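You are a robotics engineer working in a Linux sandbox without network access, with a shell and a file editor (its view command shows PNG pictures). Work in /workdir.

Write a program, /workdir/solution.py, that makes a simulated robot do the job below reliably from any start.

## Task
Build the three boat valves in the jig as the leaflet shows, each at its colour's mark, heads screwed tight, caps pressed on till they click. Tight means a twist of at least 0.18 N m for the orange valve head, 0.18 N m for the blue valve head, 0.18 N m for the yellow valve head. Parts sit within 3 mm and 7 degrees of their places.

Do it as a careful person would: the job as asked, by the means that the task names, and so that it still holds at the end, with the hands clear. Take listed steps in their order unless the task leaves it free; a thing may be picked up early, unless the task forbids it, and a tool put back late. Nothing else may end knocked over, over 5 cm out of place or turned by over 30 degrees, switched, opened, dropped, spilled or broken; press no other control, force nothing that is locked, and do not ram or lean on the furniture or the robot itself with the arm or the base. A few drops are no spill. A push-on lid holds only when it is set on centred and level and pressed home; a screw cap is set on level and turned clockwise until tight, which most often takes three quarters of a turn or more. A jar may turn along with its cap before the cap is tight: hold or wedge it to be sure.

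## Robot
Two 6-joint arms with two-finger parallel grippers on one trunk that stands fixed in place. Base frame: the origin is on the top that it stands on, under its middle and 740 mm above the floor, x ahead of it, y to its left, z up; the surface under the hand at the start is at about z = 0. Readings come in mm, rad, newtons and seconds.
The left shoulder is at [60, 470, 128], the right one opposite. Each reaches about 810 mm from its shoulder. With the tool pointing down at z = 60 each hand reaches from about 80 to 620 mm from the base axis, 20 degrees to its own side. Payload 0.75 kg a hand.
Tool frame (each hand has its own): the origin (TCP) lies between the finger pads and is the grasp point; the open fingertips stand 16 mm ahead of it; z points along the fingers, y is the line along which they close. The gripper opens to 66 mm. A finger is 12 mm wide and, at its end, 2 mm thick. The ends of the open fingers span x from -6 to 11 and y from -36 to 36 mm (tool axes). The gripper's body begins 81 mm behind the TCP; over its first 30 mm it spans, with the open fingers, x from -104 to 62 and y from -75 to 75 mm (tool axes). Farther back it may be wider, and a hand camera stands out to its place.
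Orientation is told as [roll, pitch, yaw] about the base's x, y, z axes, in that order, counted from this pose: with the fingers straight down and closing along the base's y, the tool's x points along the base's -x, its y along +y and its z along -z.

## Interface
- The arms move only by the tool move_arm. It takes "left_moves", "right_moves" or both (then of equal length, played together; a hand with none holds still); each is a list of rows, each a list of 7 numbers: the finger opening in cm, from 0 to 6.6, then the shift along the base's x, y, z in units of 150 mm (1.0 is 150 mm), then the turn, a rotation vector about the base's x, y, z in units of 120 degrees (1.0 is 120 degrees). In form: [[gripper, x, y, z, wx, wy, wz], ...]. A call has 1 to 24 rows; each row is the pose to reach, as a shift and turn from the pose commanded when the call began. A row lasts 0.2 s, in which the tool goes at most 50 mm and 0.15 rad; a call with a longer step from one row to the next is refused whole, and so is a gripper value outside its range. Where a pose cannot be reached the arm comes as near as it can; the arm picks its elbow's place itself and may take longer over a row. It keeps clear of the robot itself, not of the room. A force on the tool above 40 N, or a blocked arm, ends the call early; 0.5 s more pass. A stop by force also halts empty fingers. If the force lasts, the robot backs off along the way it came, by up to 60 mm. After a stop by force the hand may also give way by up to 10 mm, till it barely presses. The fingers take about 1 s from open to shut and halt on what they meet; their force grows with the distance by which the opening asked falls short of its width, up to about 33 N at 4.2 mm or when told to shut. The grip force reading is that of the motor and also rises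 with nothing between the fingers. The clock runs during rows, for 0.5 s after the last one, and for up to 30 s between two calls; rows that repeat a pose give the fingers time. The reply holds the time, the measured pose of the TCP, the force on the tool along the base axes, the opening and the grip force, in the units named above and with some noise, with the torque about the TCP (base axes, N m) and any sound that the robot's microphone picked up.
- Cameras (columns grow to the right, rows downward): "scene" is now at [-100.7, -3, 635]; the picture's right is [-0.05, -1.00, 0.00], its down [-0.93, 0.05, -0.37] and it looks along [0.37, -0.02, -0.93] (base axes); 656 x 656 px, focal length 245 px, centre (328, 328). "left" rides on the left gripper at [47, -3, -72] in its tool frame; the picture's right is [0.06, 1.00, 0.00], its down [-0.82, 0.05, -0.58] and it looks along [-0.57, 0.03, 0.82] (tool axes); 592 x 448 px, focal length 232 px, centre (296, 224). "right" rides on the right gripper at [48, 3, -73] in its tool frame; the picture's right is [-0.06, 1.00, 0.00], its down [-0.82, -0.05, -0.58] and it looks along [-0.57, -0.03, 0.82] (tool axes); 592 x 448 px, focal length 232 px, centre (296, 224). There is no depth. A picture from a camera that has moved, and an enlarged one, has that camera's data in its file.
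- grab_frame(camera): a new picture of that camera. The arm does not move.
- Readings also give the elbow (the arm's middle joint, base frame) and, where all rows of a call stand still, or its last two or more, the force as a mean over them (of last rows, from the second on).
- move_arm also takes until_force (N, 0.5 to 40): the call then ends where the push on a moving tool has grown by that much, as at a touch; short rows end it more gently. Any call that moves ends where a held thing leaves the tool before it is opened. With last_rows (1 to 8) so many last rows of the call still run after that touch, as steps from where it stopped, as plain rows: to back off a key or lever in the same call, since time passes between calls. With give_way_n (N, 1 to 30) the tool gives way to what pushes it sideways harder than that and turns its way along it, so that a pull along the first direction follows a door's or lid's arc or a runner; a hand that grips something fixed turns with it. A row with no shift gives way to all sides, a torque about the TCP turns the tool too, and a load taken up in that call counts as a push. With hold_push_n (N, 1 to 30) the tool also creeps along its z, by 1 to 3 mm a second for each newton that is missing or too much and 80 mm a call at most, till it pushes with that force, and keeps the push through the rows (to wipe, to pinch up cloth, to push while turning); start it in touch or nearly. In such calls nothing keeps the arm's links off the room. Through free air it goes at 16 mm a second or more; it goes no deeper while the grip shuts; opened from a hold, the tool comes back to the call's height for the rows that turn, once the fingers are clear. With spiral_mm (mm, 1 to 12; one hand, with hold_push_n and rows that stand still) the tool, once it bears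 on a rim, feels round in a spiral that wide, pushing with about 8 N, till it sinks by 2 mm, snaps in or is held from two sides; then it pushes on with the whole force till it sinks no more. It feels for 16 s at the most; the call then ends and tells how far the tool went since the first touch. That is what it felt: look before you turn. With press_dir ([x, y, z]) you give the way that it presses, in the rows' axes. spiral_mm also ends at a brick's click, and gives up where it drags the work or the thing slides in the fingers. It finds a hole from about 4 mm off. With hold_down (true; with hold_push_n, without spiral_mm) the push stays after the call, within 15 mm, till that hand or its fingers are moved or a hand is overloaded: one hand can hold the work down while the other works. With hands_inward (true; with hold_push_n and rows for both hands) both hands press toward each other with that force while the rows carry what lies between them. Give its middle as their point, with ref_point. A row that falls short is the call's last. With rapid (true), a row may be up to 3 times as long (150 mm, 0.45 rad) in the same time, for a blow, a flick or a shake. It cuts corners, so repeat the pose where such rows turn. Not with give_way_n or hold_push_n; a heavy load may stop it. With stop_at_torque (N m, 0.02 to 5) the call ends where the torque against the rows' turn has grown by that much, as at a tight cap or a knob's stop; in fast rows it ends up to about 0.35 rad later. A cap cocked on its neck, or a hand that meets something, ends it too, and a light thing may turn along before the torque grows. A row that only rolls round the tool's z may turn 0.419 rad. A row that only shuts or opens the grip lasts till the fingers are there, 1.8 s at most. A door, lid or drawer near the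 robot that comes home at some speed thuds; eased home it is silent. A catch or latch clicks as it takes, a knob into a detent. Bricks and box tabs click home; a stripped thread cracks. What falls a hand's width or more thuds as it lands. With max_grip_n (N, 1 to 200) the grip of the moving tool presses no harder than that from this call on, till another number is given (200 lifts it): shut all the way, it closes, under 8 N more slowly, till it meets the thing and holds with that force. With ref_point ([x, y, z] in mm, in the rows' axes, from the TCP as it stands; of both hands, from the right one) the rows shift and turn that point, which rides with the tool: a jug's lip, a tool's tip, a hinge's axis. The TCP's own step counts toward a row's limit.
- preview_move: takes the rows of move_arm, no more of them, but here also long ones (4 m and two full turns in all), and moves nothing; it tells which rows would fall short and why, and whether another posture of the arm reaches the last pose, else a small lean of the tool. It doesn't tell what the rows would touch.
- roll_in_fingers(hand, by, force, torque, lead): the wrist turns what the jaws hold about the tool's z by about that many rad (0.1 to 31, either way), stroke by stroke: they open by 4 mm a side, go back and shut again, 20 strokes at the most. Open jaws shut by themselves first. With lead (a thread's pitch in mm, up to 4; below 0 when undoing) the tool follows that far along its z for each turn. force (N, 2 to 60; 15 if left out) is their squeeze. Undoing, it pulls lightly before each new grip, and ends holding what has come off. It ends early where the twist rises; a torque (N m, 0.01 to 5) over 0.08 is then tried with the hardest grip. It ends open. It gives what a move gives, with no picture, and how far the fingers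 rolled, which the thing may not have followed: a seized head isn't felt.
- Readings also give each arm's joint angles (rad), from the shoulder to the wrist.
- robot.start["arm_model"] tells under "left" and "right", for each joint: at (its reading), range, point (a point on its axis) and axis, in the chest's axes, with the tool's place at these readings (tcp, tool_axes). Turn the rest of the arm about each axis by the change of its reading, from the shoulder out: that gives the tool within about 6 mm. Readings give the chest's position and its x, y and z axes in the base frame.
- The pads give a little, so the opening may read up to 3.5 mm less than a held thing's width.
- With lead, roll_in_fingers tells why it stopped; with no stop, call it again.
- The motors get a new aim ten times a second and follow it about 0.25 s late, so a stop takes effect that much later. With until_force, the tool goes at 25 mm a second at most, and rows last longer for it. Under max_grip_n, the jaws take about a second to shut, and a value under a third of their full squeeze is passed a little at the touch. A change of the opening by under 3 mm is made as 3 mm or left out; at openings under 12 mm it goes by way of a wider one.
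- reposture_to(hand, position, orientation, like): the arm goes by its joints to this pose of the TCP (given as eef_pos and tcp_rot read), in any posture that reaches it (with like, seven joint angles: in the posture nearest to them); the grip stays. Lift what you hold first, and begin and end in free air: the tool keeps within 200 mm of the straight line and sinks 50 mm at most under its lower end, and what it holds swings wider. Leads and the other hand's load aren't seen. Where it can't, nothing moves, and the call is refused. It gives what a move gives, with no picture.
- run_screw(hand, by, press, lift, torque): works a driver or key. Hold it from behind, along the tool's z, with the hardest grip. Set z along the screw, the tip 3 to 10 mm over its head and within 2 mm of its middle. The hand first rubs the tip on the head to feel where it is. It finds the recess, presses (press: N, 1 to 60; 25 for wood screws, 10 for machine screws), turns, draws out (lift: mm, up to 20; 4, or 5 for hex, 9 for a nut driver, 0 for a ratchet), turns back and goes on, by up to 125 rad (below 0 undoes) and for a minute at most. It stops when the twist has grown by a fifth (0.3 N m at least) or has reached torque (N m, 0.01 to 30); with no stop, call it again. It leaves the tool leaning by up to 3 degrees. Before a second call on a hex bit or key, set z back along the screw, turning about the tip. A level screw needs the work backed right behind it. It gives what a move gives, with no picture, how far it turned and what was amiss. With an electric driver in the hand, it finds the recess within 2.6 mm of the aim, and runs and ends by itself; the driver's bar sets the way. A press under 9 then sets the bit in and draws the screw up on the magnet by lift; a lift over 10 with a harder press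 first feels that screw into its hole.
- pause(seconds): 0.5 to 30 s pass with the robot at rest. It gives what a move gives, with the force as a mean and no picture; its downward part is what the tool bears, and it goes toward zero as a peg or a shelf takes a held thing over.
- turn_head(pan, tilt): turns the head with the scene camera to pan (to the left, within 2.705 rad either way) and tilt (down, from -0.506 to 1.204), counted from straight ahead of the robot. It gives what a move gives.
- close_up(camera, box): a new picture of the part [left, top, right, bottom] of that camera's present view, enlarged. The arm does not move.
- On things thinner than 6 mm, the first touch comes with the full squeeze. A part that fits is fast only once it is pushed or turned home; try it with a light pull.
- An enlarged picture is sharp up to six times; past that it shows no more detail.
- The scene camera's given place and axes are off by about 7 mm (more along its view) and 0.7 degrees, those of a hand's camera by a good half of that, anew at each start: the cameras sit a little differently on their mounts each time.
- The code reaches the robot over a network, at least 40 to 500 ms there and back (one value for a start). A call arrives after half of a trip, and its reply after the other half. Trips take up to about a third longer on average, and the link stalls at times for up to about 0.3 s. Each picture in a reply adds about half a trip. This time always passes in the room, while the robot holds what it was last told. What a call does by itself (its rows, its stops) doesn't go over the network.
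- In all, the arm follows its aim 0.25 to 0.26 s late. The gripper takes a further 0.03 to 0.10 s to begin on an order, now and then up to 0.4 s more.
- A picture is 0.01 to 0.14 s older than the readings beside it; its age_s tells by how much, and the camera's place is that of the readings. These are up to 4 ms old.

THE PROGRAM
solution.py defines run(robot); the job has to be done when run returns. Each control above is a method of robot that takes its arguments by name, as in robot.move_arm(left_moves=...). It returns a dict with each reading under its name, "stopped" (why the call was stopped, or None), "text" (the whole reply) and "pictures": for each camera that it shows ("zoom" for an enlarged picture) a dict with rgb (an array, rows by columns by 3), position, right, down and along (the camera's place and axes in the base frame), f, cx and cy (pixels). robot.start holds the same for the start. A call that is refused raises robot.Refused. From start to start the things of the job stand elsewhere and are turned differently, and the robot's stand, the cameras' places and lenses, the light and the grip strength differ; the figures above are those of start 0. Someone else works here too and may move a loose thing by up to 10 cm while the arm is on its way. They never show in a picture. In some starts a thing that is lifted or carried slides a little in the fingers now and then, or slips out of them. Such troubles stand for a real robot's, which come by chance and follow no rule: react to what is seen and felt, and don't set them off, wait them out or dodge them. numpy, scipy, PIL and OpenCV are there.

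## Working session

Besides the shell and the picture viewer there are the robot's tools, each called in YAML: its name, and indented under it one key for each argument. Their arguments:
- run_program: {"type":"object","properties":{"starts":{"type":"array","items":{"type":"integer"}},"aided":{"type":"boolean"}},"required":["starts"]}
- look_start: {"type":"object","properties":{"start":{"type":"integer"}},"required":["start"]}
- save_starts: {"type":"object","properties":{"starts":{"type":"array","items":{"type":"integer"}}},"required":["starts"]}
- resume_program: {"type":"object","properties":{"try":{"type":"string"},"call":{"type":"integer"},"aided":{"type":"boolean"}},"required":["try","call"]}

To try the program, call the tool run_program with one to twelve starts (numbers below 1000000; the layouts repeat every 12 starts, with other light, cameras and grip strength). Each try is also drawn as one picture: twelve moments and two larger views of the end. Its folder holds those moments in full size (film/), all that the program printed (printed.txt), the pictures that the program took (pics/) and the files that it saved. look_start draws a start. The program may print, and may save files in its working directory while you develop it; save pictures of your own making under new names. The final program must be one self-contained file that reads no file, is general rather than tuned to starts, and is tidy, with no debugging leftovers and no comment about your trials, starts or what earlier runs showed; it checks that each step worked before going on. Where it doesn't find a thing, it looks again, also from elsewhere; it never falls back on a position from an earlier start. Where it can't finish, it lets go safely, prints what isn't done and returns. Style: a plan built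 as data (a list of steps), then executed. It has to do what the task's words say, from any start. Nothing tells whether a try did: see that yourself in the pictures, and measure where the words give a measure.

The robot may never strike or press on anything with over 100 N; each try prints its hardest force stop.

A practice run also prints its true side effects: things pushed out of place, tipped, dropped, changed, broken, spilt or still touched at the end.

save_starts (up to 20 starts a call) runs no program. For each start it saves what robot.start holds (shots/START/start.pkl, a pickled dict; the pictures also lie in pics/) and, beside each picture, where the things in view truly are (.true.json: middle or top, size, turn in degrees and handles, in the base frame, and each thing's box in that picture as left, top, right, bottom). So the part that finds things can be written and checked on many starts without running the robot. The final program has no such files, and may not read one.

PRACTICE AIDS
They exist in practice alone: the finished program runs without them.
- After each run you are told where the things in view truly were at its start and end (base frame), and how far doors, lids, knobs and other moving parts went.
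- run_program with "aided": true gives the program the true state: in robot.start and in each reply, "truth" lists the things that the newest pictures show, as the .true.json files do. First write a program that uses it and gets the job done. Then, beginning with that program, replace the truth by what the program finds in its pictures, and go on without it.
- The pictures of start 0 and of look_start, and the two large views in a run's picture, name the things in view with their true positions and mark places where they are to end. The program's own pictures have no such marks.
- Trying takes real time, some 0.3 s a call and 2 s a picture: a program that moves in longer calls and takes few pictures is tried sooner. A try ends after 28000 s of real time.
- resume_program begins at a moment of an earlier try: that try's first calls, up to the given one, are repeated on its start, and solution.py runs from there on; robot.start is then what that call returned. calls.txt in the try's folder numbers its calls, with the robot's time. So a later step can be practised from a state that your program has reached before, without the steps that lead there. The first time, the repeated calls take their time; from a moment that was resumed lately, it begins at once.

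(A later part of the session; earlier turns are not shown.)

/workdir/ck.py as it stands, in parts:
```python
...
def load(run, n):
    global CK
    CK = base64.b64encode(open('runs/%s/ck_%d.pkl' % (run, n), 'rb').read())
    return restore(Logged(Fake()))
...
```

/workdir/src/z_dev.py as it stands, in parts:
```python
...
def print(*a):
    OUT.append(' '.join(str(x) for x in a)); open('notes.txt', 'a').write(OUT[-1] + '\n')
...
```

run_program:
  starts: [0,7,3,9,5,10]
  aided: true

```text
start 0: the program ran to its end; ended at 1967 s after 1283 calls; force stops 0; side effects: none; picture: runs/033_start0/film.png
truly, at the start (base frame, mm): orange valve base middle [385.0, 188.0, 17.0], turned -25.0 degrees; white poppet middle [172.0, 328.0, 13.0], turned 159.0 degrees; black seal middle [459.0, 332.0, 4.0], turned -30.0 degrees; blue valve base middle [271.0, 82.0, 17.0], turned -100.0 degrees; white poppet middle [537.0, 220.0, 13.0], turned -67.0 degrees; black seal middle [183.0, -89.0, 4.0], turned 14.0 degrees; yellow valve base middle [321.0, 298.0, 17.0], turned -136.0 degrees; white poppet middle [357.0, -106.0, 13.0], turned 150.0 degrees; black seal middle [446.0, 32.0, 4.0], turned 75.0 degrees; orange valve head middle [374.0, -223.0, 14.0], turned 15.0 degrees; orange dust cap middle [185.0, -406.0, 8.0], turned -57.0 degrees; blue valve head middle [95.0, -220.0, 14.0], turned -54.0 degrees; blue dust cap middle [365.0, -407.0, 8.0], turned 79.0 degrees; yellow valve head middle [416.0, -337.0, 14.0], turned 126.0 degrees; yellow dust cap middle [286.0, -435.0, 8.0], turned -5.0 degrees; leaflet middle [626.0, -37.0, 133.0], turned -87.0 degrees
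truly, at the end (base frame, mm): orange valve base middle [270.0, -5.0, 30.0], turned -90.0 degrees; black seal middle [270.0, -196.0, 35.0], turned -116.0 degrees; blue valve base middle [269.0, -101.0, 30.0], turned -90.0 degrees; black seal middle [270.0, -6.0, 35.0], turned 72.0 degrees; yellow valve base middle [270.0, -195.0, 30.0], turned 89.0 degrees; black seal middle [269.0, -101.0, 35.0], turned 103.0 degrees; orange valve head middle [270.0, -5.0, 53.0], turned 42.0 degrees; orange dust cap middle [270.0, -5.0, 63.0], turned -27.0 degrees; blue valve head middle [269.0, -101.0, 53.0], turned -75.0 degrees; blue dust cap middle [269.0, -101.0, 63.0], turned 125.0 degrees; yellow valve head middle [270.0, -195.0, 53.0], turned 151.0 degrees; yellow dust cap middle [270.0, -195.0, 63.0], turned 35.0 degrees
 undone [] calls 1283 real 1950

start 7: the program ran to its end; ended at 1866 s after 1289 calls; force stops 0; side effects: none; picture: runs/033_start7/film.png
truly, at the start (base frame, mm): orange valve base middle [465.0, 202.0, 17.0], turned 104.0 degrees; white poppet middle [394.0, 267.0, 13.0], turned 176.0 degrees; black seal middle [590.0, 259.0, 4.0], turned -115.0 degrees; blue valve base middle [151.0, -105.0, 17.0], turned 109.0 degrees; white poppet middle [428.0, -89.0, 13.0], turned -126.0 degrees; black seal middle [169.0, 337.0, 4.0], turned -160.0 degrees; yellow valve base middle [197.0, 187.0, 17.0], turned -59.0 degrees; white poppet middle [295.0, 113.0, 13.0], turned 125.0 degrees; black seal middle [374.0, 89.0, 4.0], turned -24.0 degrees; orange valve head middle [404.0, -208.0, 14.0], turned -113.0 degrees; orange dust cap middle [245.0, -441.0, 8.0], turned 107.0 degrees; blue valve head middle [157.0, -220.0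, 14.0], turned 117.0 degrees; blue dust cap middle [261.0, -560.0, 8.0], turned 130.0 degrees; yellow valve head middle [350.0, -335.0, 14.0], turned -7.0 degrees; yellow dust cap middle [129.0, -307.0, 8.0], turned 101.0 degrees; leaflet middle [609.0, -76.0, 133.0], turned -90.0 degrees
truly, at the end (base frame, mm): orange valve base middle [269.0, -5.0, 30.0], turned 90.0 degrees; white poppet middle [269.0, -196.0, 46.0], turned 68.0 degrees; black seal middle [269.0, -195.0, 35.0], turned -91.0 degrees; blue valve base middle [270.0, -100.0, 30.0], turned 89.0 degrees; white poppet middle [270.0, -6.0, 46.0], turned -107.0 degrees; black seal middle [270.0, -100.0, 35.0], turned 171.0 degrees; yellow valve base middle [269.0, -196.0, 30.0], turned -90.0 degrees; white poppet middle [270.0, -100.0, 46.0], turned 112.0 degrees; black seal middle [269.0, -4.0, 35.0], turned -39.0 degrees; orange valve head middle [269.0, -5.0, 53.0], turned -91.0 degrees; orange dust cap middle [269.0, -5.0, 63.0], turned 153.0 degrees; blue valve head middle [270.0, -100.0, 53.0], turned 111.0 degrees; blue dust cap middle [270.0, -100.0, 63.0], turned -137.0 degrees; yellow valve head middle [269.0, -196.0, 53.0], turned 1.0 degrees; yellow dust cap middle [269.0, -196.0, 63.0], turned 86.0 degrees
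The yellow valve's poppet, attempt 1: the white poppet is not where it was undone [] calls 1289 real 1852

start 3: the program ran to its end; ended at 1742 s after 1261 calls; force stops 0; side effects: none; picture: runs/033_start3/film.png
truly, at the start (base frame, mm): orange valve base middle [135.0, -49.0, 17.0], turned -92.0 degrees; white poppet middle [420.0, 127.0, 13.0], turned 115.0 degrees; black seal middle [405.0, 200.0, 4.0], turned 0.0 degrees; blue valve base middle [229.0, 358.0, 17.0], turned 135.0 degrees; white poppet middle [333.0, 109.0, 13.0], turned 58.0 degrees; black seal middle [236.0, 209.0, 4.0], turned -28.0 degrees; yellow valve base middle [437.0, -1.0, 17.0], turned 25.0 degrees; white poppet middle [452.0, 341.0, 13.0], turned 42.0 degrees; black seal middle [386.0, 313.0, 4.0], turned -152.0 degrees; orange valve head middle [426.0, -218.0, 14.0], turned 78.0 degrees; orange dust cap middle [441.0, -449.0, 8.0], turned 41.0 degrees; blue valve head middle [194.0, -294.0, 14.0], turned -176.0 degrees; blue dust cap middle [287.0, -297.0, 8.0], turned -94.0 degrees; yellow valve head middle [165.0, -199.0, 14.0], turned 71.0 degrees; yellow dust cap middle [227.0, -412.0, 8.0], turned 29.0 degrees; leaflet middle [619.0, -101.0, 133.0], turned -89.0 degrees
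truly, at the end (base frame, mm): orange valve base middle [271.0, 45.0, 30.0], turned -90.0 degrees; white poppet middle [270.0, -50.0, 46.0], turned 86.0 degrees; black seal middle [270.0, -51.0, 35.0], turned -58.0 degrees; blue valve base middle [270.0, -50.0, 30.0], turned 89.0 degrees; white poppet middle [272.0, 45.0, 46.0], turned 134.0 degrees; black seal middle [270.0, 45.0, 35.0], turned -43.0 degrees; yellow valve base middle [270.0, -145.0, 30.0], turned 89.0 degrees; black seal middle [271.0, -146.0, 35.0], turned 134.0 degrees; orange valve head middle [271.0, 45.0, 53.0], turned 103.0 degrees; orange dust cap middle [271.0, 45.0, 63.0], turned 132.0 degrees; blue valve head middle [270.0, -50.0, 53.0], turned 178.0 degrees; blue dust cap middle [270.0, -50.0, 63.0], turned -78.0 degrees; yellow valve head middle [270.0, -145.0, 53.0], turned 64.0 degrees; yellow dust cap middle [270.0, -145.0, 63.0], turned 75.0 degrees
The orange valve's poppet, attempt 1: the white poppet is not where it was undone [] calls 1261 real 1780

start 9: the program ran to its end; ended at 1824 s after 1192 calls; force stops 0; side effects: none; picture: runs/033_start9/film.png
truly, at the start (base frame, mm): orange valve base middle [273.0, 141.0, 17.0], turned -171.0 degrees; white poppet middle [364.0, 204.0, 13.0], turned -171.0 degrees; black seal middle [457.0, 443.0, 4.0], turned 38.0 degrees; blue valve base middle [365.0, -66.0, 17.0], turned 117.0 degrees; white poppet middle [375.0, 258.0, 13.0], turned -154.0 degrees; black seal middle [149.0, 8.0, 4.0], turned 58.0 degrees; yellow valve base middle [175.0, 172.0, 17.0], turned 174.0 degrees; white poppet middle [299.0, 252.0, 13.0], turned 130.0 degrees; black seal middle [411.0, 355.0, 4.0], turned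 -121.0 degrees; orange valve head middle [392.0, -300.0, 14.0], turned -8.0 degrees; orange dust cap middle [247.0, -364.0, 8.0], turned 71.0 degrees; blue valve head middle [183.0, -174.0, 14.0], turned 69.0 degrees; blue dust cap middle [320.0, -390.0, 8.0], turned 111.0 degrees; yellow valve head middle [388.0, -155.0, 14.0], turned 118.0 degrees; yellow dust cap middle [63.0, -209.0, 8.0], turned 72.0 degrees; leaflet middle [586.0, -137.0, 133.0], turned -98.0 degrees
truly, at the end (base frame, mm): orange valve base middle [270.0, 45.0, 30.0], turned -90.0 degrees; white poppet middle [271.0, -51.0, 46.0], turned 144.0 degrees; black seal middle [269.0, 45.0, 35.0], turned 8.0 degrees; blue valve base middle [270.0, -51.0, 30.0], turned 90.0 degrees; black seal middle [270.0, -51.0, 35.0], turned 48.0 degrees; yellow valve base middle [270.0, -146.0, 30.0], turned 90.0 degrees; black seal middle [270.0, -146.0, 35.0], turned 172.0 degrees; orange valve head middle [270.0, 45.0, 53.0], turned 1.0 degrees; orange dust cap middle [270.0, 45.0, 63.0], turned 131.0 degrees; blue valve head middle [270.0, -51.0, 53.0], turned 124.0 degrees; blue dust cap middle [270.0, -51.0, 63.0], turned 158.0 degrees; yellow valve head middle [270.0, -146.0, 53.0], turned 111.0 degrees; yellow dust cap middle [270.0, -146.0, 63.0], turned 41.0 degrees; leaflet middle [586.0, -137.0, 133.0], turned -98.0 degrees
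The orange valve's seal, attempt 1: the black seal is not where it was undone [] calls 1192 real 1835

start 5: the program ran to its end; ended at 1856 s after 1377 calls; force stops 0; side effects: none; picture: runs/033_start5/film.png
truly, at the start (base frame, mm): orange valve base middle [351.0, 259.0, 17.0], turned -23.0 degrees; white poppet middle [454.0, 484.0, 13.0], turned -180.0 degrees; black seal middle [233.0, 236.0, 4.0], turned 144.0 degrees; blue valve base middle [370.0, -78.0, 17.0], turned 69.0 degrees; white poppet middle [187.0, 90.0, 13.0], turned 92.0 degrees; black seal middle [406.0, 120.0, 4.0], turned 22.0 degrees; yellow valve base middle [122.0, 6.0, 17.0], turned 98.0 degrees; white poppet middle [210.0, 168.0, 13.0], turned 119.0 degrees; black seal middle [494.0, 340.0, 4.0], turned 39.0 degrees; orange valve head middle [412.0, -170.0, 14.0], turned 41.0 degrees; orange dust cap middle [369.0, -313.0, 8.0], turned -34.0 degrees; blue valve head middle [34.0, -94.0, 14.0], turned -65.0 degrees; blue dust cap middle [487.0, -258.0, 8.0], turned -134.0 degrees; yellow valve head middle [284.0, -197.0, 14.0], turned -83.0 degrees; yellow dust cap middle [220.0, -275.0, 8.0], turned -89.0 degrees; leaflet middle [602.0, 1.0, 133.0], turned -91.0 degrees
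truly, at the end (base frame, mm): orange valve base middle [270.0, 95.0, 30.0], turned -90.0 degrees; white poppet middle [269.0, 0.0, 46.0], turned 108.0 degrees; blue valve base middle [270.0, 0.0, 30.0], turned 89.0 degrees; yellow valve base middle [270.0, -96.0, 30.0], turned 90.0 degrees; black seal middle [270.0, 1.0, 35.0], turned -23.0 degrees; orange valve head middle [270.0, 95.0, 53.0], turned 35.0 degrees; orange dust cap middle [270.0, 95.0, 63.0], turned 25.0 degrees; blue valve head middle [270.0, 0.0, 53.0], turned -102.0 degrees; blue dust cap middle [270.0, 0.0, 63.0], turned 31.0 degrees; yellow valve head middle [270.0, -96.0, 53.0], turned -87.0 degrees; yellow dust cap middle [270.0, -96.0, 63.0], turned -74.0 degrees
The blue valve's head, attempt 1: the blue head has slid in the fingers
The yellow valve's cap, attempt 1: the yellow cap has slid in the fingers undone [] calls 1377 real 1885

start 10: the program ran to its end; ended at 1718 s after 1332 calls; force stops 0; side effects: none; picture: runs/033_start10/film.png
truly, at the start (base frame, mm): orange valve base middle [566.0, 274.0, 17.0], turned -59.0 degrees; white poppet middle [260.0, 398.0, 13.0], turned 147.0 degrees; black seal middle [157.0, 343.0, 4.0], turned 152.0 degrees; blue valve base middle [360.0, 9.0, 17.0], turned 117.0 degrees; white poppet middle [146.0, 6.0, 13.0], turned 65.0 degrees; black seal middle [72.0, 234.0, 4.0], turned 23.0 degrees; yellow valve base middle [282.0, 150.0, 17.0], turned 65.0 degrees; white poppet middle [199.0, 128.0, 13.0], turned 31.0 degrees; black seal middle [405.0, 480.0, 4.0], turned -105.0 degrees; orange valve head middle [390.0, -140.0, 14.0], turned -179.0 degrees; orange dust cap middle [313.0, -414.0, 8.0], turned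 -6.0 degrees; blue valve head middle [46.0, -229.0, 14.0], turned 133.0 degrees; blue dust cap middle [377.0, -320.0, 8.0], turned 37.0 degrees; yellow valve head middle [281.0, -245.0, 14.0], turned 105.0 degrees; yellow dust cap middle [214.0, -415.0, 8.0], turned -96.0 degrees; leaflet middle [602.0, -31.0, 133.0], turned -81.0 degrees
truly, at the end (base frame, mm): orange valve base middle [270.0, 45.0, 30.0], turned 89.0 degrees; black seal middle [270.0, 45.0, 35.0], turned 145.0 degrees; blue valve base middle [270.0, -50.0, 30.0], turned 90.0 degrees; white poppet middle [271.0, -50.0, 46.0], turned 55.0 degrees; black seal middle [270.0, -49.0, 35.0], turned -32.0 degrees; yellow valve base middle [270.0, -145.0, 30.0], turned 89.0 degrees; black seal middle [271.0, -145.0, 35.0], turned 145.0 degrees; orange valve head middle [270.0, 45.0, 53.0], turned -143.0 degrees; orange dust cap middle [270.0, 45.0, 63.0], turned 69.0 degrees; blue valve head middle [270.0, -50.0, 53.0], turned 93.0 degrees; blue dust cap middle [270.0, -50.0, 63.0], turned 68.0 degrees; yellow valve head middle [270.0, -145.0, 53.0], turned 101.0 degrees; yellow dust cap middle [270.0, -145.0, 63.0], turned -48.0 degrees
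The orange valve's base, attempt 1: the orange base does not go into place
The yellow valve's seal, attempt 1: the left hand was stopped: stopped in row 13 (left hand): the held thing left the tool; the commanded pose is now 
The blue valve's head, attempt 1: the blue head does not screw down tight undone [] calls 1332 real 1755
```

```bash
cd /workdir && cat ev.sh pr.sh && ls runs/033_start10 | head -30 | tr '\n' ' ' && grep -n "===== head blue" runs/033_start10/notes.txt
```

```text
# usage: ev.sh run pattern before after [width]
sh pr.sh $1 ${5:-200} | grep -v "#.* jig\|jig off\|base off" | grep -B$3 -A$4 "$2"
sed -e "s/'//g; s/\.0\([],]\)/\1/g; s/  */ /g; s/\[ /[/g" runs/$1*/notes.txt | cut -c1-${2:-170}
calls.txt ck_1037.pkl ck_1136.pkl ck_1221.pkl ck_1277.pkl ck_131.pkl ck_178.pkl ck_240.pkl ck_275.pkl ck_313.pkl ck_376.pkl ck_43.pkl ck_441.pkl ck_594.pkl ck_612.pkl ck_684.pkl ck_78.pkl ck_829.pkl ck_999.pkl film film.png log.pkl notes.txt pics printed.txt shots.pkl solution.py start.pkl t001.jpg t002.jpg 531:[829] ===== head blue
```

```bash
cd /workdir && awk '/===== head blue/,/===== head yellow/' runs/033_start10/notes.txt | grep -v "preview\|travel\|survey\|patches\|jig \|press" | cut -c1-230 | head -120
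```

```text
[829] ===== head blue
[831] fetch blue head right True slant 0
[833] #147 0.91 blue head sup 0.86 n 115 [  51.73 -225.56    0.37] yaw -0.0 tilt 0.3 TRUE [46.0, -229.0, 14.0] yaw 133.0 tilt 0 err [5.78 3.41 0.37]
[833] flipped head 91 48 0.64
[835] #148 0.93 blue head sup 0.85 n 136 [  51.83 -225.23    0.38] yaw -0.0 tilt 0.4 TRUE [46.0, -229.0, 14.0] yaw 133.0 tilt 0 err [5.85 3.88 0.38]
[835] flipped head 106 55 0.63
[843] gripped 47.9 22.9
[844] #149 held blue head sup 0.66 n 148 [  53.29 -225.23    0.01] yaw 0.0 tilt 0.2 TRUE [48.0, -229.0, 14.0] yaw 133.0 tilt 0 err [5.31 3.82 0.01]
[844] held change [ 1.24 -0.02 -0.49 -0.01  0.1   0.  ] 47.9
[844] tips [-0.03  1.69  3.13]
[849] #150 held blue head sup 0.76 n 148 [274.08 -46.12  61.45] yaw -29.0 tilt 0.6 TRUE [269.0, -49.0, 75.0] yaw 104.0 tilt 0 err [5.19 2.96 0.45]
[849] held change [ 0.15  0.02  0.07 -0.19  0.07  0.  ] 47.9
[849] #152 blue base sup 0.91 n 68 [276.31 -45.53  13.14] yaw 90.4 tilt 0.2 TRUE [271.0, -49.0, 30.0] yaw 90.0 tilt 0 err [5.37 3.43 0.14]
[849] base off [ 0.67  0.79  0.   -0.02  0.02 -0.55]
[869] set blue head 1.084424885608314
[876] #154 blue base sup 0.95 n 38 [274.05 -44.72  13.44] yaw 90.6 tilt 0.2 TRUE [271.0, -49.0, 30.0] yaw 90.0 tilt 0 err [3.02 4.23 0.44]
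[876] base off [ 0.21  0.6   0.   -0.   -0.   -0.01]
[876] #155 top blue head sup 0.63 n 142 [274.6  -44.99  45.24] yaw 90.6 tilt 0.8 TRUE [271.0, -49.0, 59.0] yaw 100.0 tilt 0 err [3.48 4.17 0.24]
[876] top [-0.17 -0.61 31.8 ] [('base', [271.0, -49.0, 30.0], 90.0, 0), ('poppet', [271.0, -50.0, 46.0], 54.0, 0), ('seal', [270.0, -50.0, 35.0], -29.0, 0), ('head', [271.0, -49.0, 59.0], 100.0, 0)]
[884] stroke 4.79900010757496 [ 0.41 -0.98 45.6 ] [-0.26  0.2   0.02] [-2.  -3.2  5.5]
[889] #157 blue base sup 1.00 n 35 [273.92 -45.29  13.52] yaw 90.9 tilt 0.2 TRUE [270.0, -50.0, 30.0] yaw 90.0 tilt 0 err [3.9  4.66 0.52]
[889] base off [ 0.05  0.36  0.01 -0.   -0.    0.22]
[889] #158 top blue head sup 0.73 n 135 [274.37 -45.74  42.89] yaw 90.9 tilt 0.9 TRUE [270.0, -50.0, 57.0] yaw -169.0 tilt 0 err [ 4.3   4.46 -0.11]
[889] top [-0.37 -0.48 29.37] [('base', [270.0, -50.0, 30.0], 90.0, 0), ('poppet', [271.0, -49.0, 46.0], 54.0, 0), ('seal', [270.0, -50.0, 35.0], -30.0, 0), ('head', [270.0, -50.0, 57.0], -169.0, 0)]
[909] stroke 4.798000164515484 [ 0.61 -0.7  46.43] [-0.25  0.3  -0.01] [-2.7 -3.7  6. ]
[914] #160 blue base sup 0.97 n 35 [273.93 -44.92  13.38] yaw 90.7 tilt 0.2 TRUE [270.0, -50.0, 30.0] yaw 90.0 tilt 0 err [3.93 5.03 0.38]
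[914] base off [ 0.11  0.55  0.   -0.   -0.    0.08]
[914] #161 top blue head sup 0.76 n 133 [274.35 -45.33  40.6 ] yaw 90.7 tilt 1.2 TRUE [270.0, -50.0, 54.0] yaw -80.0 tilt 0 err [4.29 4.95 0.6 ]
[914] top [-0.33 -0.42 27.23] [('base', [270.0, -50.0, 30.0], 90.0, 0), ('poppet', [271.0, -49.0, 46.0], 54.0, 0), ('seal', [270.0, -50.0, 35.0], -29.0, 0), ('head', [270.0, -50.0, 54.0], -80.0, 0)]
[931] STOPPED stopped in row 17 (right hand): the torque grew by the amount asked; the commanded pose is now the measured one
[931] TEXT ['stopped in row 17 (right hand): the torque grew by the amount asked; the commanded pose is now the measured one']
[931] stroke 1.834000021257623 [ 2.31 -3.77 43.04] [ 0.15 -0.02 -0.04] [-0.6 -2.2 -0.6]
[935] #163 blue base sup 0.95 n 37 [273.7  -45.26  13.35] yaw 91.4 tilt 0.2 TRUE [270.0, -50.0, 30.0] yaw 91.0 tilt 0 err [3.74 4.71 0.35]
[935] base off [ 0.17  0.23  0.01 -0.   -0.    0.67]
[935] #164 top blue head sup 0.75 n 140 [274.18 -45.57  40.05] yaw 91.4 tilt 0.6 TRUE [270.0, -50.0, 53.0] yaw -179.0 tilt 0 err [4.13 4.57 1.05]
[935] top [-0.28 -0.4  26.7 ] [('base', [270.0, -50.0, 30.0], 91.0, 0), ('poppet', [271.0, -50.0, 46.0], 54.0, 0), ('seal', [270.0, -49.0, 35.0], -31.0, 0), ('head', [270.0, -50.0, 53.0], -179.0, 0)]
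[941] STOPPED stopped in row 14 (right hand): the torque grew by the amount asked; the commanded pose is now the measured one
[941] TEXT ['stopped in row 14 (right hand): the torque grew by the amount asked; the commanded pose is now the measured one']
[941] stroke 1.5549998823033004 [ 3.35 -5.73 44.55] [ 0.11 -0.11 -0.12] [-0.3 -3.2  1.2]
[945] #166 blue base sup 0.95 n 37 [273.92 -45.3   13.24] yaw 91.9 tilt 0.1 TRUE [271.0, -50.0, 30.0] yaw 92.0 tilt 0 err [2.92 4.66 0.24]
[945] base off [ 0.18  0.17  0.01 -0.   -0.    1.23]
[945] #167 top blue head sup 0.72 n 137 [274.27 -45.83  38.76] yaw 91.9 tilt 1.1 TRUE [271.0, -50.0, 53.0] yaw 96.0 tilt 0 err [ 3.27  4.44 -0.24]
[945] top [-0.48 -0.33 25.52] [('base', [271.0, -50.0, 30.0], 92.0, 0), ('poppet', [271.0, -50.0, 46.0], 55.0, 0), ('seal', [270.0, -50.0, 35.0], -30.0, 0), ('head', [271.0, -50.0, 53.0], 96.0, 0)]
[952] STOPPED stopped in row 3 (right hand): the torque grew by the amount asked; the commanded pose is now the measured one
[952] TEXT ['stopped in row 3 (right hand): the torque grew by the amount asked; the commanded pose is now the measured one']
[952] stroke 0.11999949399316501 [ 3.7  -0.77 44.98] [ 0.16 -0.08 -0.27] [ 0.4  2.  -0.9]
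[956] #169 blue base sup 0.97 n 39 [272.82 -45.48  13.17] yaw 92.2 tilt 0.1 TRUE [269.0, -50.0, 30.0] yaw 92.0 tilt 0 err [3.82 4.49 0.17]
[956] base off [-0.91  0.12  0.01 -0.   -0.01  1.51]
[956] #170 top blue head sup 0.66 n 143 [273.29 -45.95  39.04] yaw 92.2 tilt 1.3 TRUE [269.0, -50.0, 53.0] yaw 96.0 tilt 0 err [4.29 4.37 0.03]
[956] top [-0.45 -0.46 25.87] [('base', [269.0, -50.0, 30.0], 92.0, 0), ('poppet', [270.0, -50.0, 46.0], 56.0, 0), ('seal', [269.0, -50.0, 35.0], -30.0, 0), ('head', [269.0, -50.0, 53.0], 96.0, 0)]
[966] STOPPED stopped in row 3 (right hand): the torque grew by the amount asked; the commanded pose is now the measured one
[966] TEXT ['stopped in row 3 (right hand): the torque grew by the amount asked; the commanded pose is now the measured one']
[966] stroke 0.13599920051688086 [ 5.08 -0.49 47.35] [ 0.11 -0.1  -0.25] [ 1.3  0.4 -0.9]
[970] #172 blue base sup 0.97 n 38 [272.83 -45.4   13.56] yaw 92.1 tilt 0.2 TRUE [269.0, -50.0, 30.0] yaw 92.0 tilt 0 err [3.83 4.54 0.56]
[970] base off [-0.9   0.13  0.01 -0.   -0.01  1.38]
[970] #173 top blue head sup 0.74 n 142 [273.28 -45.87  39.45] yaw 92.1 tilt 1.2 TRUE [269.0, -50.0, 53.0] yaw 96.0 tilt 0 err [4.28 4.43 0.45]
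[970] top [-0.39 -0.43 25.89] [('base', [269.0, -50.0, 30.0], 92.0, 0), ('poppet', [270.0, -50.0, 46.0], 56.0, 0), ('seal', [269.0, -50.0, 35.0], -30.0, 0), ('head', [269.0, -50.0, 53.0], 96.0, 0)]
[986] STOPPED stopped in row 3 (right hand): the torque grew by the amount asked; the commanded pose is now the measured one
[986] TEXT ['stopped in row 3 (right hand): the torque grew by the amount asked; the commanded pose is now the measured one']
[986] stroke 0.12399988938106299 [ 3.95 -1.06 46.43] [ 0.2  -0.05 -0.2 ] [ 0.3  0.3 -0.8]
[990] #175 blue base sup 0.95 n 38 [272.79 -45.38  13.37] yaw 92.2 tilt 0.2 TRUE [269.0, -50.0, 30.0] yaw 92.0 tilt 0 err [3.8  4.57 0.37]
[990] base off [-0.94  0.05  0.01 -0.   -0.01  1.53]
[990] #176 top blue head sup 0.70 n 142 [273.23 -45.89  39.32] yaw 92.2 tilt 1.5 TRUE [269.0, -50.0, 53.0] yaw 96.0 tilt 0 err [4.24 4.47 0.32]
[990] top [-0.45 -0.41 25.96] [('base', [269.0, -50.0, 30.0], 92.0, 0), ('poppet', [270.0, -50.0, 46.0], 56.0, 0), ('seal', [269.0, -50.0, 35.0], -30.0, 0), ('head', [269.0, -50.0, 53.0], 96.0, 0)]
[997] STOPPED stopped in row 3 (right hand): the torque grew by the amount asked; the commanded pose is now the measured one
[997] TEXT ['stopped in row 3 (right hand): the torque grew by the amount asked; the commanded pose is now the measured one']
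[997] stroke 0.22499974375418796 [ 9.26 -0.33 46.86] [-0.03  0.03 -0.03] [1.  2.2 0. ]
The blue valve's head, attempt 1: the blue head does not screw down tight
[1011] #178 blue base sup 0.88 n 34 [272.74 -45.86  13.45] yaw 90.6 tilt 0.2 TRUE [269.0, -50.0, 30.0] yaw 89.0 tilt 0 err [3.71 4.09 0.45]
[1011] base off [-0.82 -0.36  0.   -0.   -0.   -0.09]
[1011] #179 top blue head sup 0.78 n 126 [273.19 -46.31  39.21] yaw 90.6 tilt 0.9 TRUE [269.0, -50.0, 53.0] yaw 94.0 tilt 0 err [4.17 3.91 0.21]
[1011] top [-0.38 -0.49 25.76] [('base', [269.0, -50.0, 30.0], 89.0, 0), ('poppet', [270.0, -50.0, 46.0], 53.0, 0), ('seal', [269.0, -50.0, 35.0], -33.0, 0), ('head', [269.0, -50.0, 53.0], 94.0, 0)]
[1023] STOPPED stopped in row 3 (right hand): the torque grew by the amount asked; the commanded pose is now the measured one
[1023] TEXT ['stopped in row 3 (right hand): the torque grew by the amount asked; the commanded pose is now the measured one']
[1025] tighten 0.026 -0.03 0.07 47.6 [274.44 -46.94  60.08] [ 0.1 -0.3  9.7]
[1026] tighten 0.036 0.03 0.07 47.6 [274.75 -46.75  59.89] [1.1 1.9 4.6]
[1027] tighten 0.033 0.10 0.07 47.6 [274.62 -47.16  59.95] [-0.3 -2.5  4. ]
[1028] tighten 0.050 0.28 0.07 47.2 [274.93 -47.06  59.66] [1.1 0.  9.1]
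[1029] tighten 0.063 0.31 0.07 47.2 [274.95 -47.16  59.68] [ 0.8 -0.2  5.7]
[1030] tighten 0.060 0.35 0.07 47.2 [275.24 -47.06  59.57] [1.4 1.  8. ]
[1031] tighten 0.057 0.36 0.07 47.2 [275.02 -47.07  59.55] [-0.4 -2.3  3.4]
[1032] tighten 0.067 0.41 0.07 47.2 [275.02 -47.07  59.55] [ 0.6 -1.   8.6]
[1033] stroke 0.25500028050778667 [ 2.49 -1.21 46.11] [-0.03 -0.09 -0.08] [-1.6 -3.3  5.5]
[1037] #181 blue base sup 1.00 n 37 [273.3  -45.03  13.54] yaw 90.4 tilt 0.2 TRUE [270.0, -50.0, 30.0] yaw 88.0 tilt 0 err [3.26 4.93 0.54]
[1037] base off [-0.65 -0.12  0.    0.   -0.   -0.32]
[1037] #182 top blue head sup 0.73 n 143 [273.57 -45.22  39.22] yaw 90.4 tilt 0.4 TRUE [270.0, -50.0, 53.0] yaw 91.0 tilt 0 err [3.65 4.81 0.22]
[1037] top [-0.14 -0.33 25.68] [('base', [270.0, -50.0, 30.0], 88.0, 0), ('poppet', [270.0, -50.0, 46.0], 52.0, 0), ('seal', [269.0, -50.0, 35.0], -34.0, 0), ('head', [270.0, -50.0, 53.0], 91.0, 0)]
[1037] ===== head yellow
```

```bash
cd /workdir && cat > /tmp/h.py <<'EOF'
import pickle,sys,numpy as np
L=pickle.load(open(f'runs/{sys.argv[1]}/log.pkl','rb'))
a,b=int(sys.argv[2]),int(sys.argv[3]); s=sys.argv[4]
for e in L:
    r=e['reply']
    if a<=e['n']<=b and s+'_eef_pos' in r:
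        k={k:v for k,v in e['args'].items() if 'moves' not in k}
        m=e['args'].get(s+'_moves')
        print(e['n'],e['call'][:5],len(m) if m else '',k,r[s+'_eef_pos'],r[s+'_grip_width'],r[s+'_contact_force'],r[s+'_torque'],r[s+'_joint angles'][-1], 'STOP' if r.get('stopped') else '')
EOF
python3 /tmp/h.py 033_start10 925 998 right | cut -c1-200; grep -h "stroke" runs/033_*/notes.txt | awk '{print}' | sed 's/\[ */[/g' | cut -c1-90 | awk '$3<4.7' | head -60
```

```text
925 move_ 3 {} [273.3, -51.8, 62.9] 65.5 [-1.6, -1.4, 0.2] [-0.05, 0.04, -0.02] -2.608 
926 move_ 3 {} [273.4, -51.5, 62.5] 65.5 [-0.5, -0.8, 1.8] [-0.11, 0.09, -0.06] -2.608 
927 move_ 3 {} [273.9, -51.7, 60.9] 65.5 [0.6, -0.3, 0.9] [-0.14, 0.11, -0.05] -2.599 
928 move_ 3 {} [273.9, -51.0, 59.1] 65.5 [0.3, 2.0, 1.3] [-0.14, 0.07, -0.01] -2.604 
929 move_ 1 {} [274.7, -51.2, 59.0] 65.5 [1.0, 2.4, -0.4] [-0.13, 0.06, -0.02] -2.602 
930 move_ 3 {'max_grip_n': 15} [276.7, -52.3, 59.3] 47.6 [0.0, -1.4, 0.5] [-0.01, -0.05, 0.01] -2.604 
931 move_ 20 {'stop_at_torque': 0.12, 'hold_push_n': 5.0} [275.4, -55.5, 54.3] 47.6 [-0.6, -2.2, -0.6] [0.15, -0.02, -0.04] -0.77 STOP
932 move_ 3 {} [275.4, -55.5, 54.4] 65.5 [-0.9, -0.7, -0.1] [0.13, -0.03, -0.04] -0.777 
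933 move_ 4 {} [275.2, -55.3, 74.7] 65.5 [0.2, 0.5, -2.3] [0.11, -0.03, -0.02] -0.777 
934 move_ 6 {} [276.2, -54.3, 85.0] 65.5 [-2.0, -4.0, -1.2] [0.1, -0.1, 0.0] -2.609 
936 move_ 7 {} [275.3, -53.7, 63.0] 65.5 [0.6, 1.0, 2.4] [-0.12, 0.1, 0.0] -2.587 
937 move_ 3 {} [273.2, -52.8, 60.9] 65.5 [0.2, -0.5, 1.3] [-0.11, 0.07, -0.01] -2.578 
938 move_ 3 {} [272.8, -52.2, 59.2] 65.5 [0.1, -0.4, 1.8] [-0.13, 0.07, -0.02] -2.576 
939 move_ 1 {} [273.2, -51.2, 59.1] 65.5 [-0.5, 0.2, -0.6] [0.02, 0.03, 0.01] -2.573 
940 move_ 3 {'max_grip_n': 15} [276.2, -52.6, 59.0] 48.3 [2.4, 1.7, 1.4] [-0.11, 0.04, 0.0] -2.576 
941 move_ 20 {'stop_at_torque': 0.12, 'hold_push_n': 5.0} [276.4, -57.7, 56.0] 47.6 [-0.3, -3.2, 1.2] [0.11, -0.11, -0.12] -1.021 STOP
942 move_ 3 {} [276.3, -57.3, 56.0] 65.5 [-1.0, 0.0, -0.5] [-0.12, 0.03, 0.0] -1.04 
943 move_ 4 {} [277.0, -55.8, 77.5] 65.5 [1.0, 0.1, -2.4] [0.1, -0.04, 0.0] -1.047 
944 move_ 5 {} [276.1, -54.0, 86.5] 65.5 [-1.3, -3.6, -1.1] [0.14, -0.08, -0.02] -2.609 
946 move_ 7 {} [275.9, -53.6, 63.1] 65.5 [0.8, 1.0, 1.7] [-0.11, 0.11, 0.03] -2.604 
947 move_ 3 {} [273.2, -52.6, 61.2] 65.5 [-0.4, 0.5, 2.0] [-0.07, 0.1, 0.0] -2.595 
948 move_ 3 {} [272.6, -52.0, 59.7] 65.5 [1.4, 1.5, 1.7] [-0.12, 0.01, 0.02] -2.597 
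949 move_ 3 {} [272.4, -51.8, 57.1] 65.5 [1.0, 2.1, 2.0] [-0.16, 0.03, 0.02] -2.597 
950 move_ 1 {} [273.0, -52.0, 56.9] 65.5 [1.7, 3.3, -0.7] [-0.09, 0.07, -0.04] -2.597 
951 move_ 3 {'max_grip_n': 15} [274.1, -53.0, 57.1] 48.3 [-0.2, -0.8, 0.0] [-0.01, -0.06, 0.0] -2.597 
952 move_ 20 {'stop_at_torque': 0.12, 'hold_push_n': 5.0} [276.9, -52.8, 56.2] 47.6 [0.4, 2.0, -0.9] [0.16, -0.08, -0.27] -2.477 STOP
953 move_ 3 {} [275.0, -54.2, 56.4] 65.5 [-0.4, -1.4, -0.2] [0.05, -0.01, 0.01] -2.51 
954 move_ 4 {} [275.4, -53.0, 77.7] 65.5 [-0.8, 0.6, -3.4] [0.11, -0.14, 0.04] -2.515 
955 move_ 2 {} [275.3, -53.0, 78.7] 65.5 [-0.1, -0.2, -2.9] [0.08, 0.01, -0.02] -2.594 
957 move_ 5 {} [272.0, -54.4, 66.7] 65.5 [0.8, 1.5, 1.4] [-0.11, 0.02, 0.01] -2.597 
958 move_ 3 {} [271.9, -54.6, 65.1] 65.5 [-1.3, -2.3, 0.5] [-0.13, 0.02, 0.01] -2.597 
959 move_ 3 {} [271.6, -53.1, 62.8] 65.5 [-2.3, -4.6, -0.1] [-0.09, 0.11, 0.02] -2.581 
960 move_ 3 {} [271.3, -52.1, 61.1] 65.5 [-1.8, -3.8, 0.6] [-0.02, -0.04, 0.03] -2.592 
961 move_ 3 {} [272.4, -51.5, 60.1] 65.5 [0.6, 1.4, 1.9] [-0.16, 0.11, 0.0] -2.59 
962 move_ 3 {} [272.3, -51.6, 58.7] 65.5 [0.5, 1.8, 0.9] [-0.09, 0.07, -0.02] -2.588 
963 move_ 3 {} [272.0, -51.6, 58.5] 65.5 [-0.4, -1.3, 0.6] [0.05, -0.08, 0.02] -2.59 
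964 move_ 1 {} [271.8, -51.6, 58.4] 65.5 [-1.2, -1.7, -1.2] [0.06, -0.03, 0.01] -2.592 
965 move_ 3 {'max_grip_n': 15} [274.5, -53.4, 58.8] 48.3 [-1.0, -4.2, -0.2] [0.09, -0.12, -0.03] -2.59 
966 move_ 20 {'stop_at_torque': 0.12, 'hold_push_n': 5.0} [277.2, -52.7, 58.5] 47.6 [1.3, 0.4, -0.9] [0.11, -0.1, -0.25] -2.454 STOP
967 move_ 3 {} [275.6, -54.5, 58.6] 65.8 [-2.3, -3.7, -0.7] [0.1, -0.1, 0.02] -2.494 
968 move_ 4 {} [275.5, -53.9, 79.9] 65.8 [-0.4, 0.5, -3.2] [0.13, -0.05, 0.01] -2.494 
969 move_ 2 {} [274.9, -53.4, 81.2] 65.8 [-0.5, -0.7, -2.2] [0.12, -0.01, -0.03] -2.59 
971 move_ 6 {} [273.4, -54.0, 68.2] 65.8 [0.1, 1.0, 1.2] [-0.14, 0.06, 0.0] -2.597 
972 move_ 3 {} [272.0, -54.3, 64.8] 65.8 [-1.3, -2.9, 0.1] [-0.03, -0.03, 0.03] -2.595 
973 move_ 3 {} [270.9, -53.6, 61.5] 65.8 [-2.3, -5.5, -0.7] [-0.07, 0.09, 0.01] -2.585 
974 move_ 3 {} [271.9, -52.0, 60.6] 65.8 [-0.8, -1.3, 0.9] [-0.11, 0.04, 0.01] -2.585 
975 move_ 3 {} [272.6, -50.6, 59.6] 65.8 [-0.1, 1.5, 1.8] [-0.12, 0.06, -0.02] -2.592 
976 move_ 3 {} [272.0, -52.7, 56.7] 65.8 [-1.0, -2.0, -0.1] [0.11, -0.06, -0.02] -2.587 
977 move_ 3 {} [272.3, -51.6, 68.3] 65.8 [0.5, -0.4, -2.7] [0.11, -0.07, 0.0] -2.59 
978 move_ 2 {} [272.8, -51.3, 66.3] 65.8 [0.2, -0.4, 1.5] [-0.02, -0.03, -0.02] -2.585 
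979 move_ 3 {} [272.4, -52.4, 65.0] 65.8 [-0.3, -0.6, 0.5] [0.14, -0.05, -0.04] -2.585 
980 move_ 3 {} [272.0, -52.7, 63.9] 65.8 [1.1, 0.1, 1.7] [-0.16, 0.03, 0.03] -2.594 
981 move_ 3 {} [271.7, -52.5, 61.9] 65.8 [0.6, -0.2, 1.8] [-0.08, 0.0, 0.02] -2.594 
982 move_ 3 {} [272.4, -52.5, 60.7] 65.8 [0.8, 0.8, 2.7] [-0.11, 0.06, 0.0] -2.585 
983 move_ 3 {} [272.0, -52.0, 58.4] 65.8 [0.7, 1.5, 1.2] [-0.16, 0.04, 0.0] -2.588 
984 move_ 1 {} [272.4, -51.7, 58.2] 65.8 [2.3, 3.8, 0.3] [-0.11, 0.06, 0.01] -2.588 
985 move_ 3 {'max_grip_n': 15} [273.9, -53.6, 58.5] 48.3 [0.2, -0.6, 0.5] [-0.01, -0.06, -0.03] -2.587 
986 move_ 20 {'stop_at_torque': 0.12, 'hold_push_n': 5.0} [276.1, -53.2, 58.0] 47.6 [0.3, 0.3, -0.8] [0.2, -0.05, -0.2] -2.463 STOP
987 move_ 3 {} [275.0, -53.0, 57.8] 65.5 [1.3, 2.4, -0.6] [-0.04, 0.0, -0.01] -2.48 
988 move_ 4 {} [274.1, -53.9, 79.8] 65.5 [0.5, 0.4, -2.3] [0.13, -0.1, -0.02] -2.494 
989 move_ 2 {} [274.3, -53.1, 81.5] 65.5 [1.4, 3.1, -0.6] [-0.14, -0.02, -0.02] -2.595 
991 move_ 6 {} [272.8, -54.4, 66.4] 65.5 [0.6, 0.8, 1.9] [-0.12, 0.03, 0.02] -2.597 
992 move_ 3 {} [272.3, -54.9, 62.7] 65.5 [-1.9, -2.6, -0.2] [0.0, -0.08, 0.06] -2.597 
993 move_ 3 {} [271.0, -53.8, 59.4] 65.5 [-2.4, -4.6, 0.6] [-0.11, 0.06, 0.01] -2.594 
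994 move_ 3 {} [271.9, -51.4, 58.2] 65.5 [0.0, -0.6, 1.5] [-0.15, 0.03, -0.03] -2.594 
995 move_ 1 {} [272.7, -51.4, 58.7] 65.5 [-1.7, -2.7, -1.8] [0.14, -0.04, 0.01] -2.594 
996 move_ 3 {'max_grip_n': 15} [275.9, -52.5, 58.6] 47.9 [1.2, 1.2, -0.3] [-0.2, -0.03, 0.03] -2.592 
997 move_ 20 {'stop_at_torque': 0.12, 'hold_push_n': 5.0} [281.3, -52.4, 58.2] 46.5 [1.0, 2.2, 0.0] [-0.03, 0.03, -0.03] -2.367 STOP
998 move_ 3 {} [281.1, -52.4, 58.2] 66.1 [-0.4, 1.7, 0.5] [0.04, -0.03, -0.01] -2.372 
[897] stroke 3.2569997938115494 [-0.37 -1.69 44.04] [-0.06 -0.11  0.02] [-2.8 -6.2  3.7]
[992] stroke 3.2790000509068578 [-0.46 -2.04 43.62] [-0.11  0.01  0.07] [0.3 -1.5  6.9]
[1093] stroke 3.18699975136128 [0.29 -1.24 44.97] [-0.18  0.06  0.04] [0.8 -1.1  4. ]
[825] stroke 3.1660000219401616 [0.42  0.54 43.88] [-0.01  0.    0.05] [-2.2  3.3  5. ]
[931] stroke 1.834000021257623 [2.31 -3.77 43.04] [0.15 -0.02 -0.04] [-0.6 -2.2 -0.6]
[941] stroke 1.5549998823033004 [3.35 -5.73 44.55] [0.11 -0.11 -0.12] [-0.3 -3.2  1.2]
[952] stroke 0.11999949399316501 [3.7  -0.77 44.98] [0.16 -0.08 -0.27] [0.4  2.  -0.9]
[966] stroke 0.13599920051688086 [5.08 -0.49 47.35] [0.11 -0.1  -0.25] [1.3  0.4 -0.9]
[986] stroke 0.12399988938106299 [3.95 -1.06 46.43] [0.2  -0.05 -0.2 ] [0.3  0.3 -0.8]
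[997] stroke 0.22499974375418796 [9.26 -0.33 46.86] [-0.03  0.03 -0.03] [1.  2.2 0. ]
[1033] stroke 0.25500028050778667 [2.49 -1.21 46.11] [-0.03 -0.09 -0.08] [-1.6 -3.3  5.5]
[1132] stroke 3.2320001221773964 [1.12 -2.2  44.85] [0.02  0.09 -0.01] [-2.4 -2.6  9.4]
[880] stroke 3.1809999815174947 [1.42  0.54 45.1 ] [0.06  0.   -0.03] [0.3 -0.1  4. ]
[978] stroke 3.2570000115824698 [-0.15  0.89 40.87] [-0.14  0.01 -0.04] [-0.4 -0.3  6.3]
[1066] stroke 3.187000001543262 [0.79  1.26 43.28] [-0.27  0.02  0.04] [0.2 -0.5  7.2]
[781] stroke 3.285999805476145 [-0.15  0.5  44.13] [0.21 -0.04 -0.07] [-3.   3.8  7.7]
[951] stroke 3.1190000764724157 [-0.44 -0.95 45.85] [0.01  0.14 -0.07] [0.6 0.7 4.5]
[1071] stroke 3.392999940865052 [2.94  1.52 40.88] [-0.21 -0.01 -0.01] [-2.7 -2.1  3.9]
[809] stroke 3.0699999786882493 [3.45  0.51 48.71] [0.07 -0.09 -0.2 ] [-1.6 -2.1 -0.3]
[837] stroke 0.1820003053293653 [1.53 -0.58 46.28] [-0.24  0.05 -0.05] [0.2  0.8 10.3]
[946] stroke 3.122999977236835 [3.11 -0.38 46.21] [-0.21  0.07 -0.03] [-0.5 -0.1  8.1]
[1043] stroke 3.3199998766556793 [3.92 -0.89 44.25] [0.12 -0.16 -0.1 ] [0.3  1.3 -0.5]
[1064] stroke 0.2459999434633997 [4.25 -0.15 46.6 ] [0.1  -0.08 -0.18] [1.7 0.5 0. ]
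[1087] stroke 0.20900013801355222 [4.06 -0.29 46.82] [0.11 -0.12 -0.08] [1.1  0.8 -0.9]
[1100] stroke 0.2200000176633492 [4.56 -0.2  47.04] [0.1  -0.12 -0.14] [1.6 1.9 1.3]
[1118] stroke 0.268999841430682 [3.18 -0.34 46.64] [0.05 -0.07  0.03] [-1.5 -2.2  3.9]
[771] stroke 3.431000000407104 [0.83 -0.27 46.26] [0.16  0.04 -0.03] [-0.6  1.4  8.5]
[900] stroke 3.4120005465084624 [-0.96 -0.33 44.35] [-0.19 -0.2   0.01] [-1.2 -2.8  5.5]
[1002] stroke 3.1370003034823637 [-0.38  1.1  45.07] [0.   -0.15 -0.02] [-1.4 -3.8  1.8]
```

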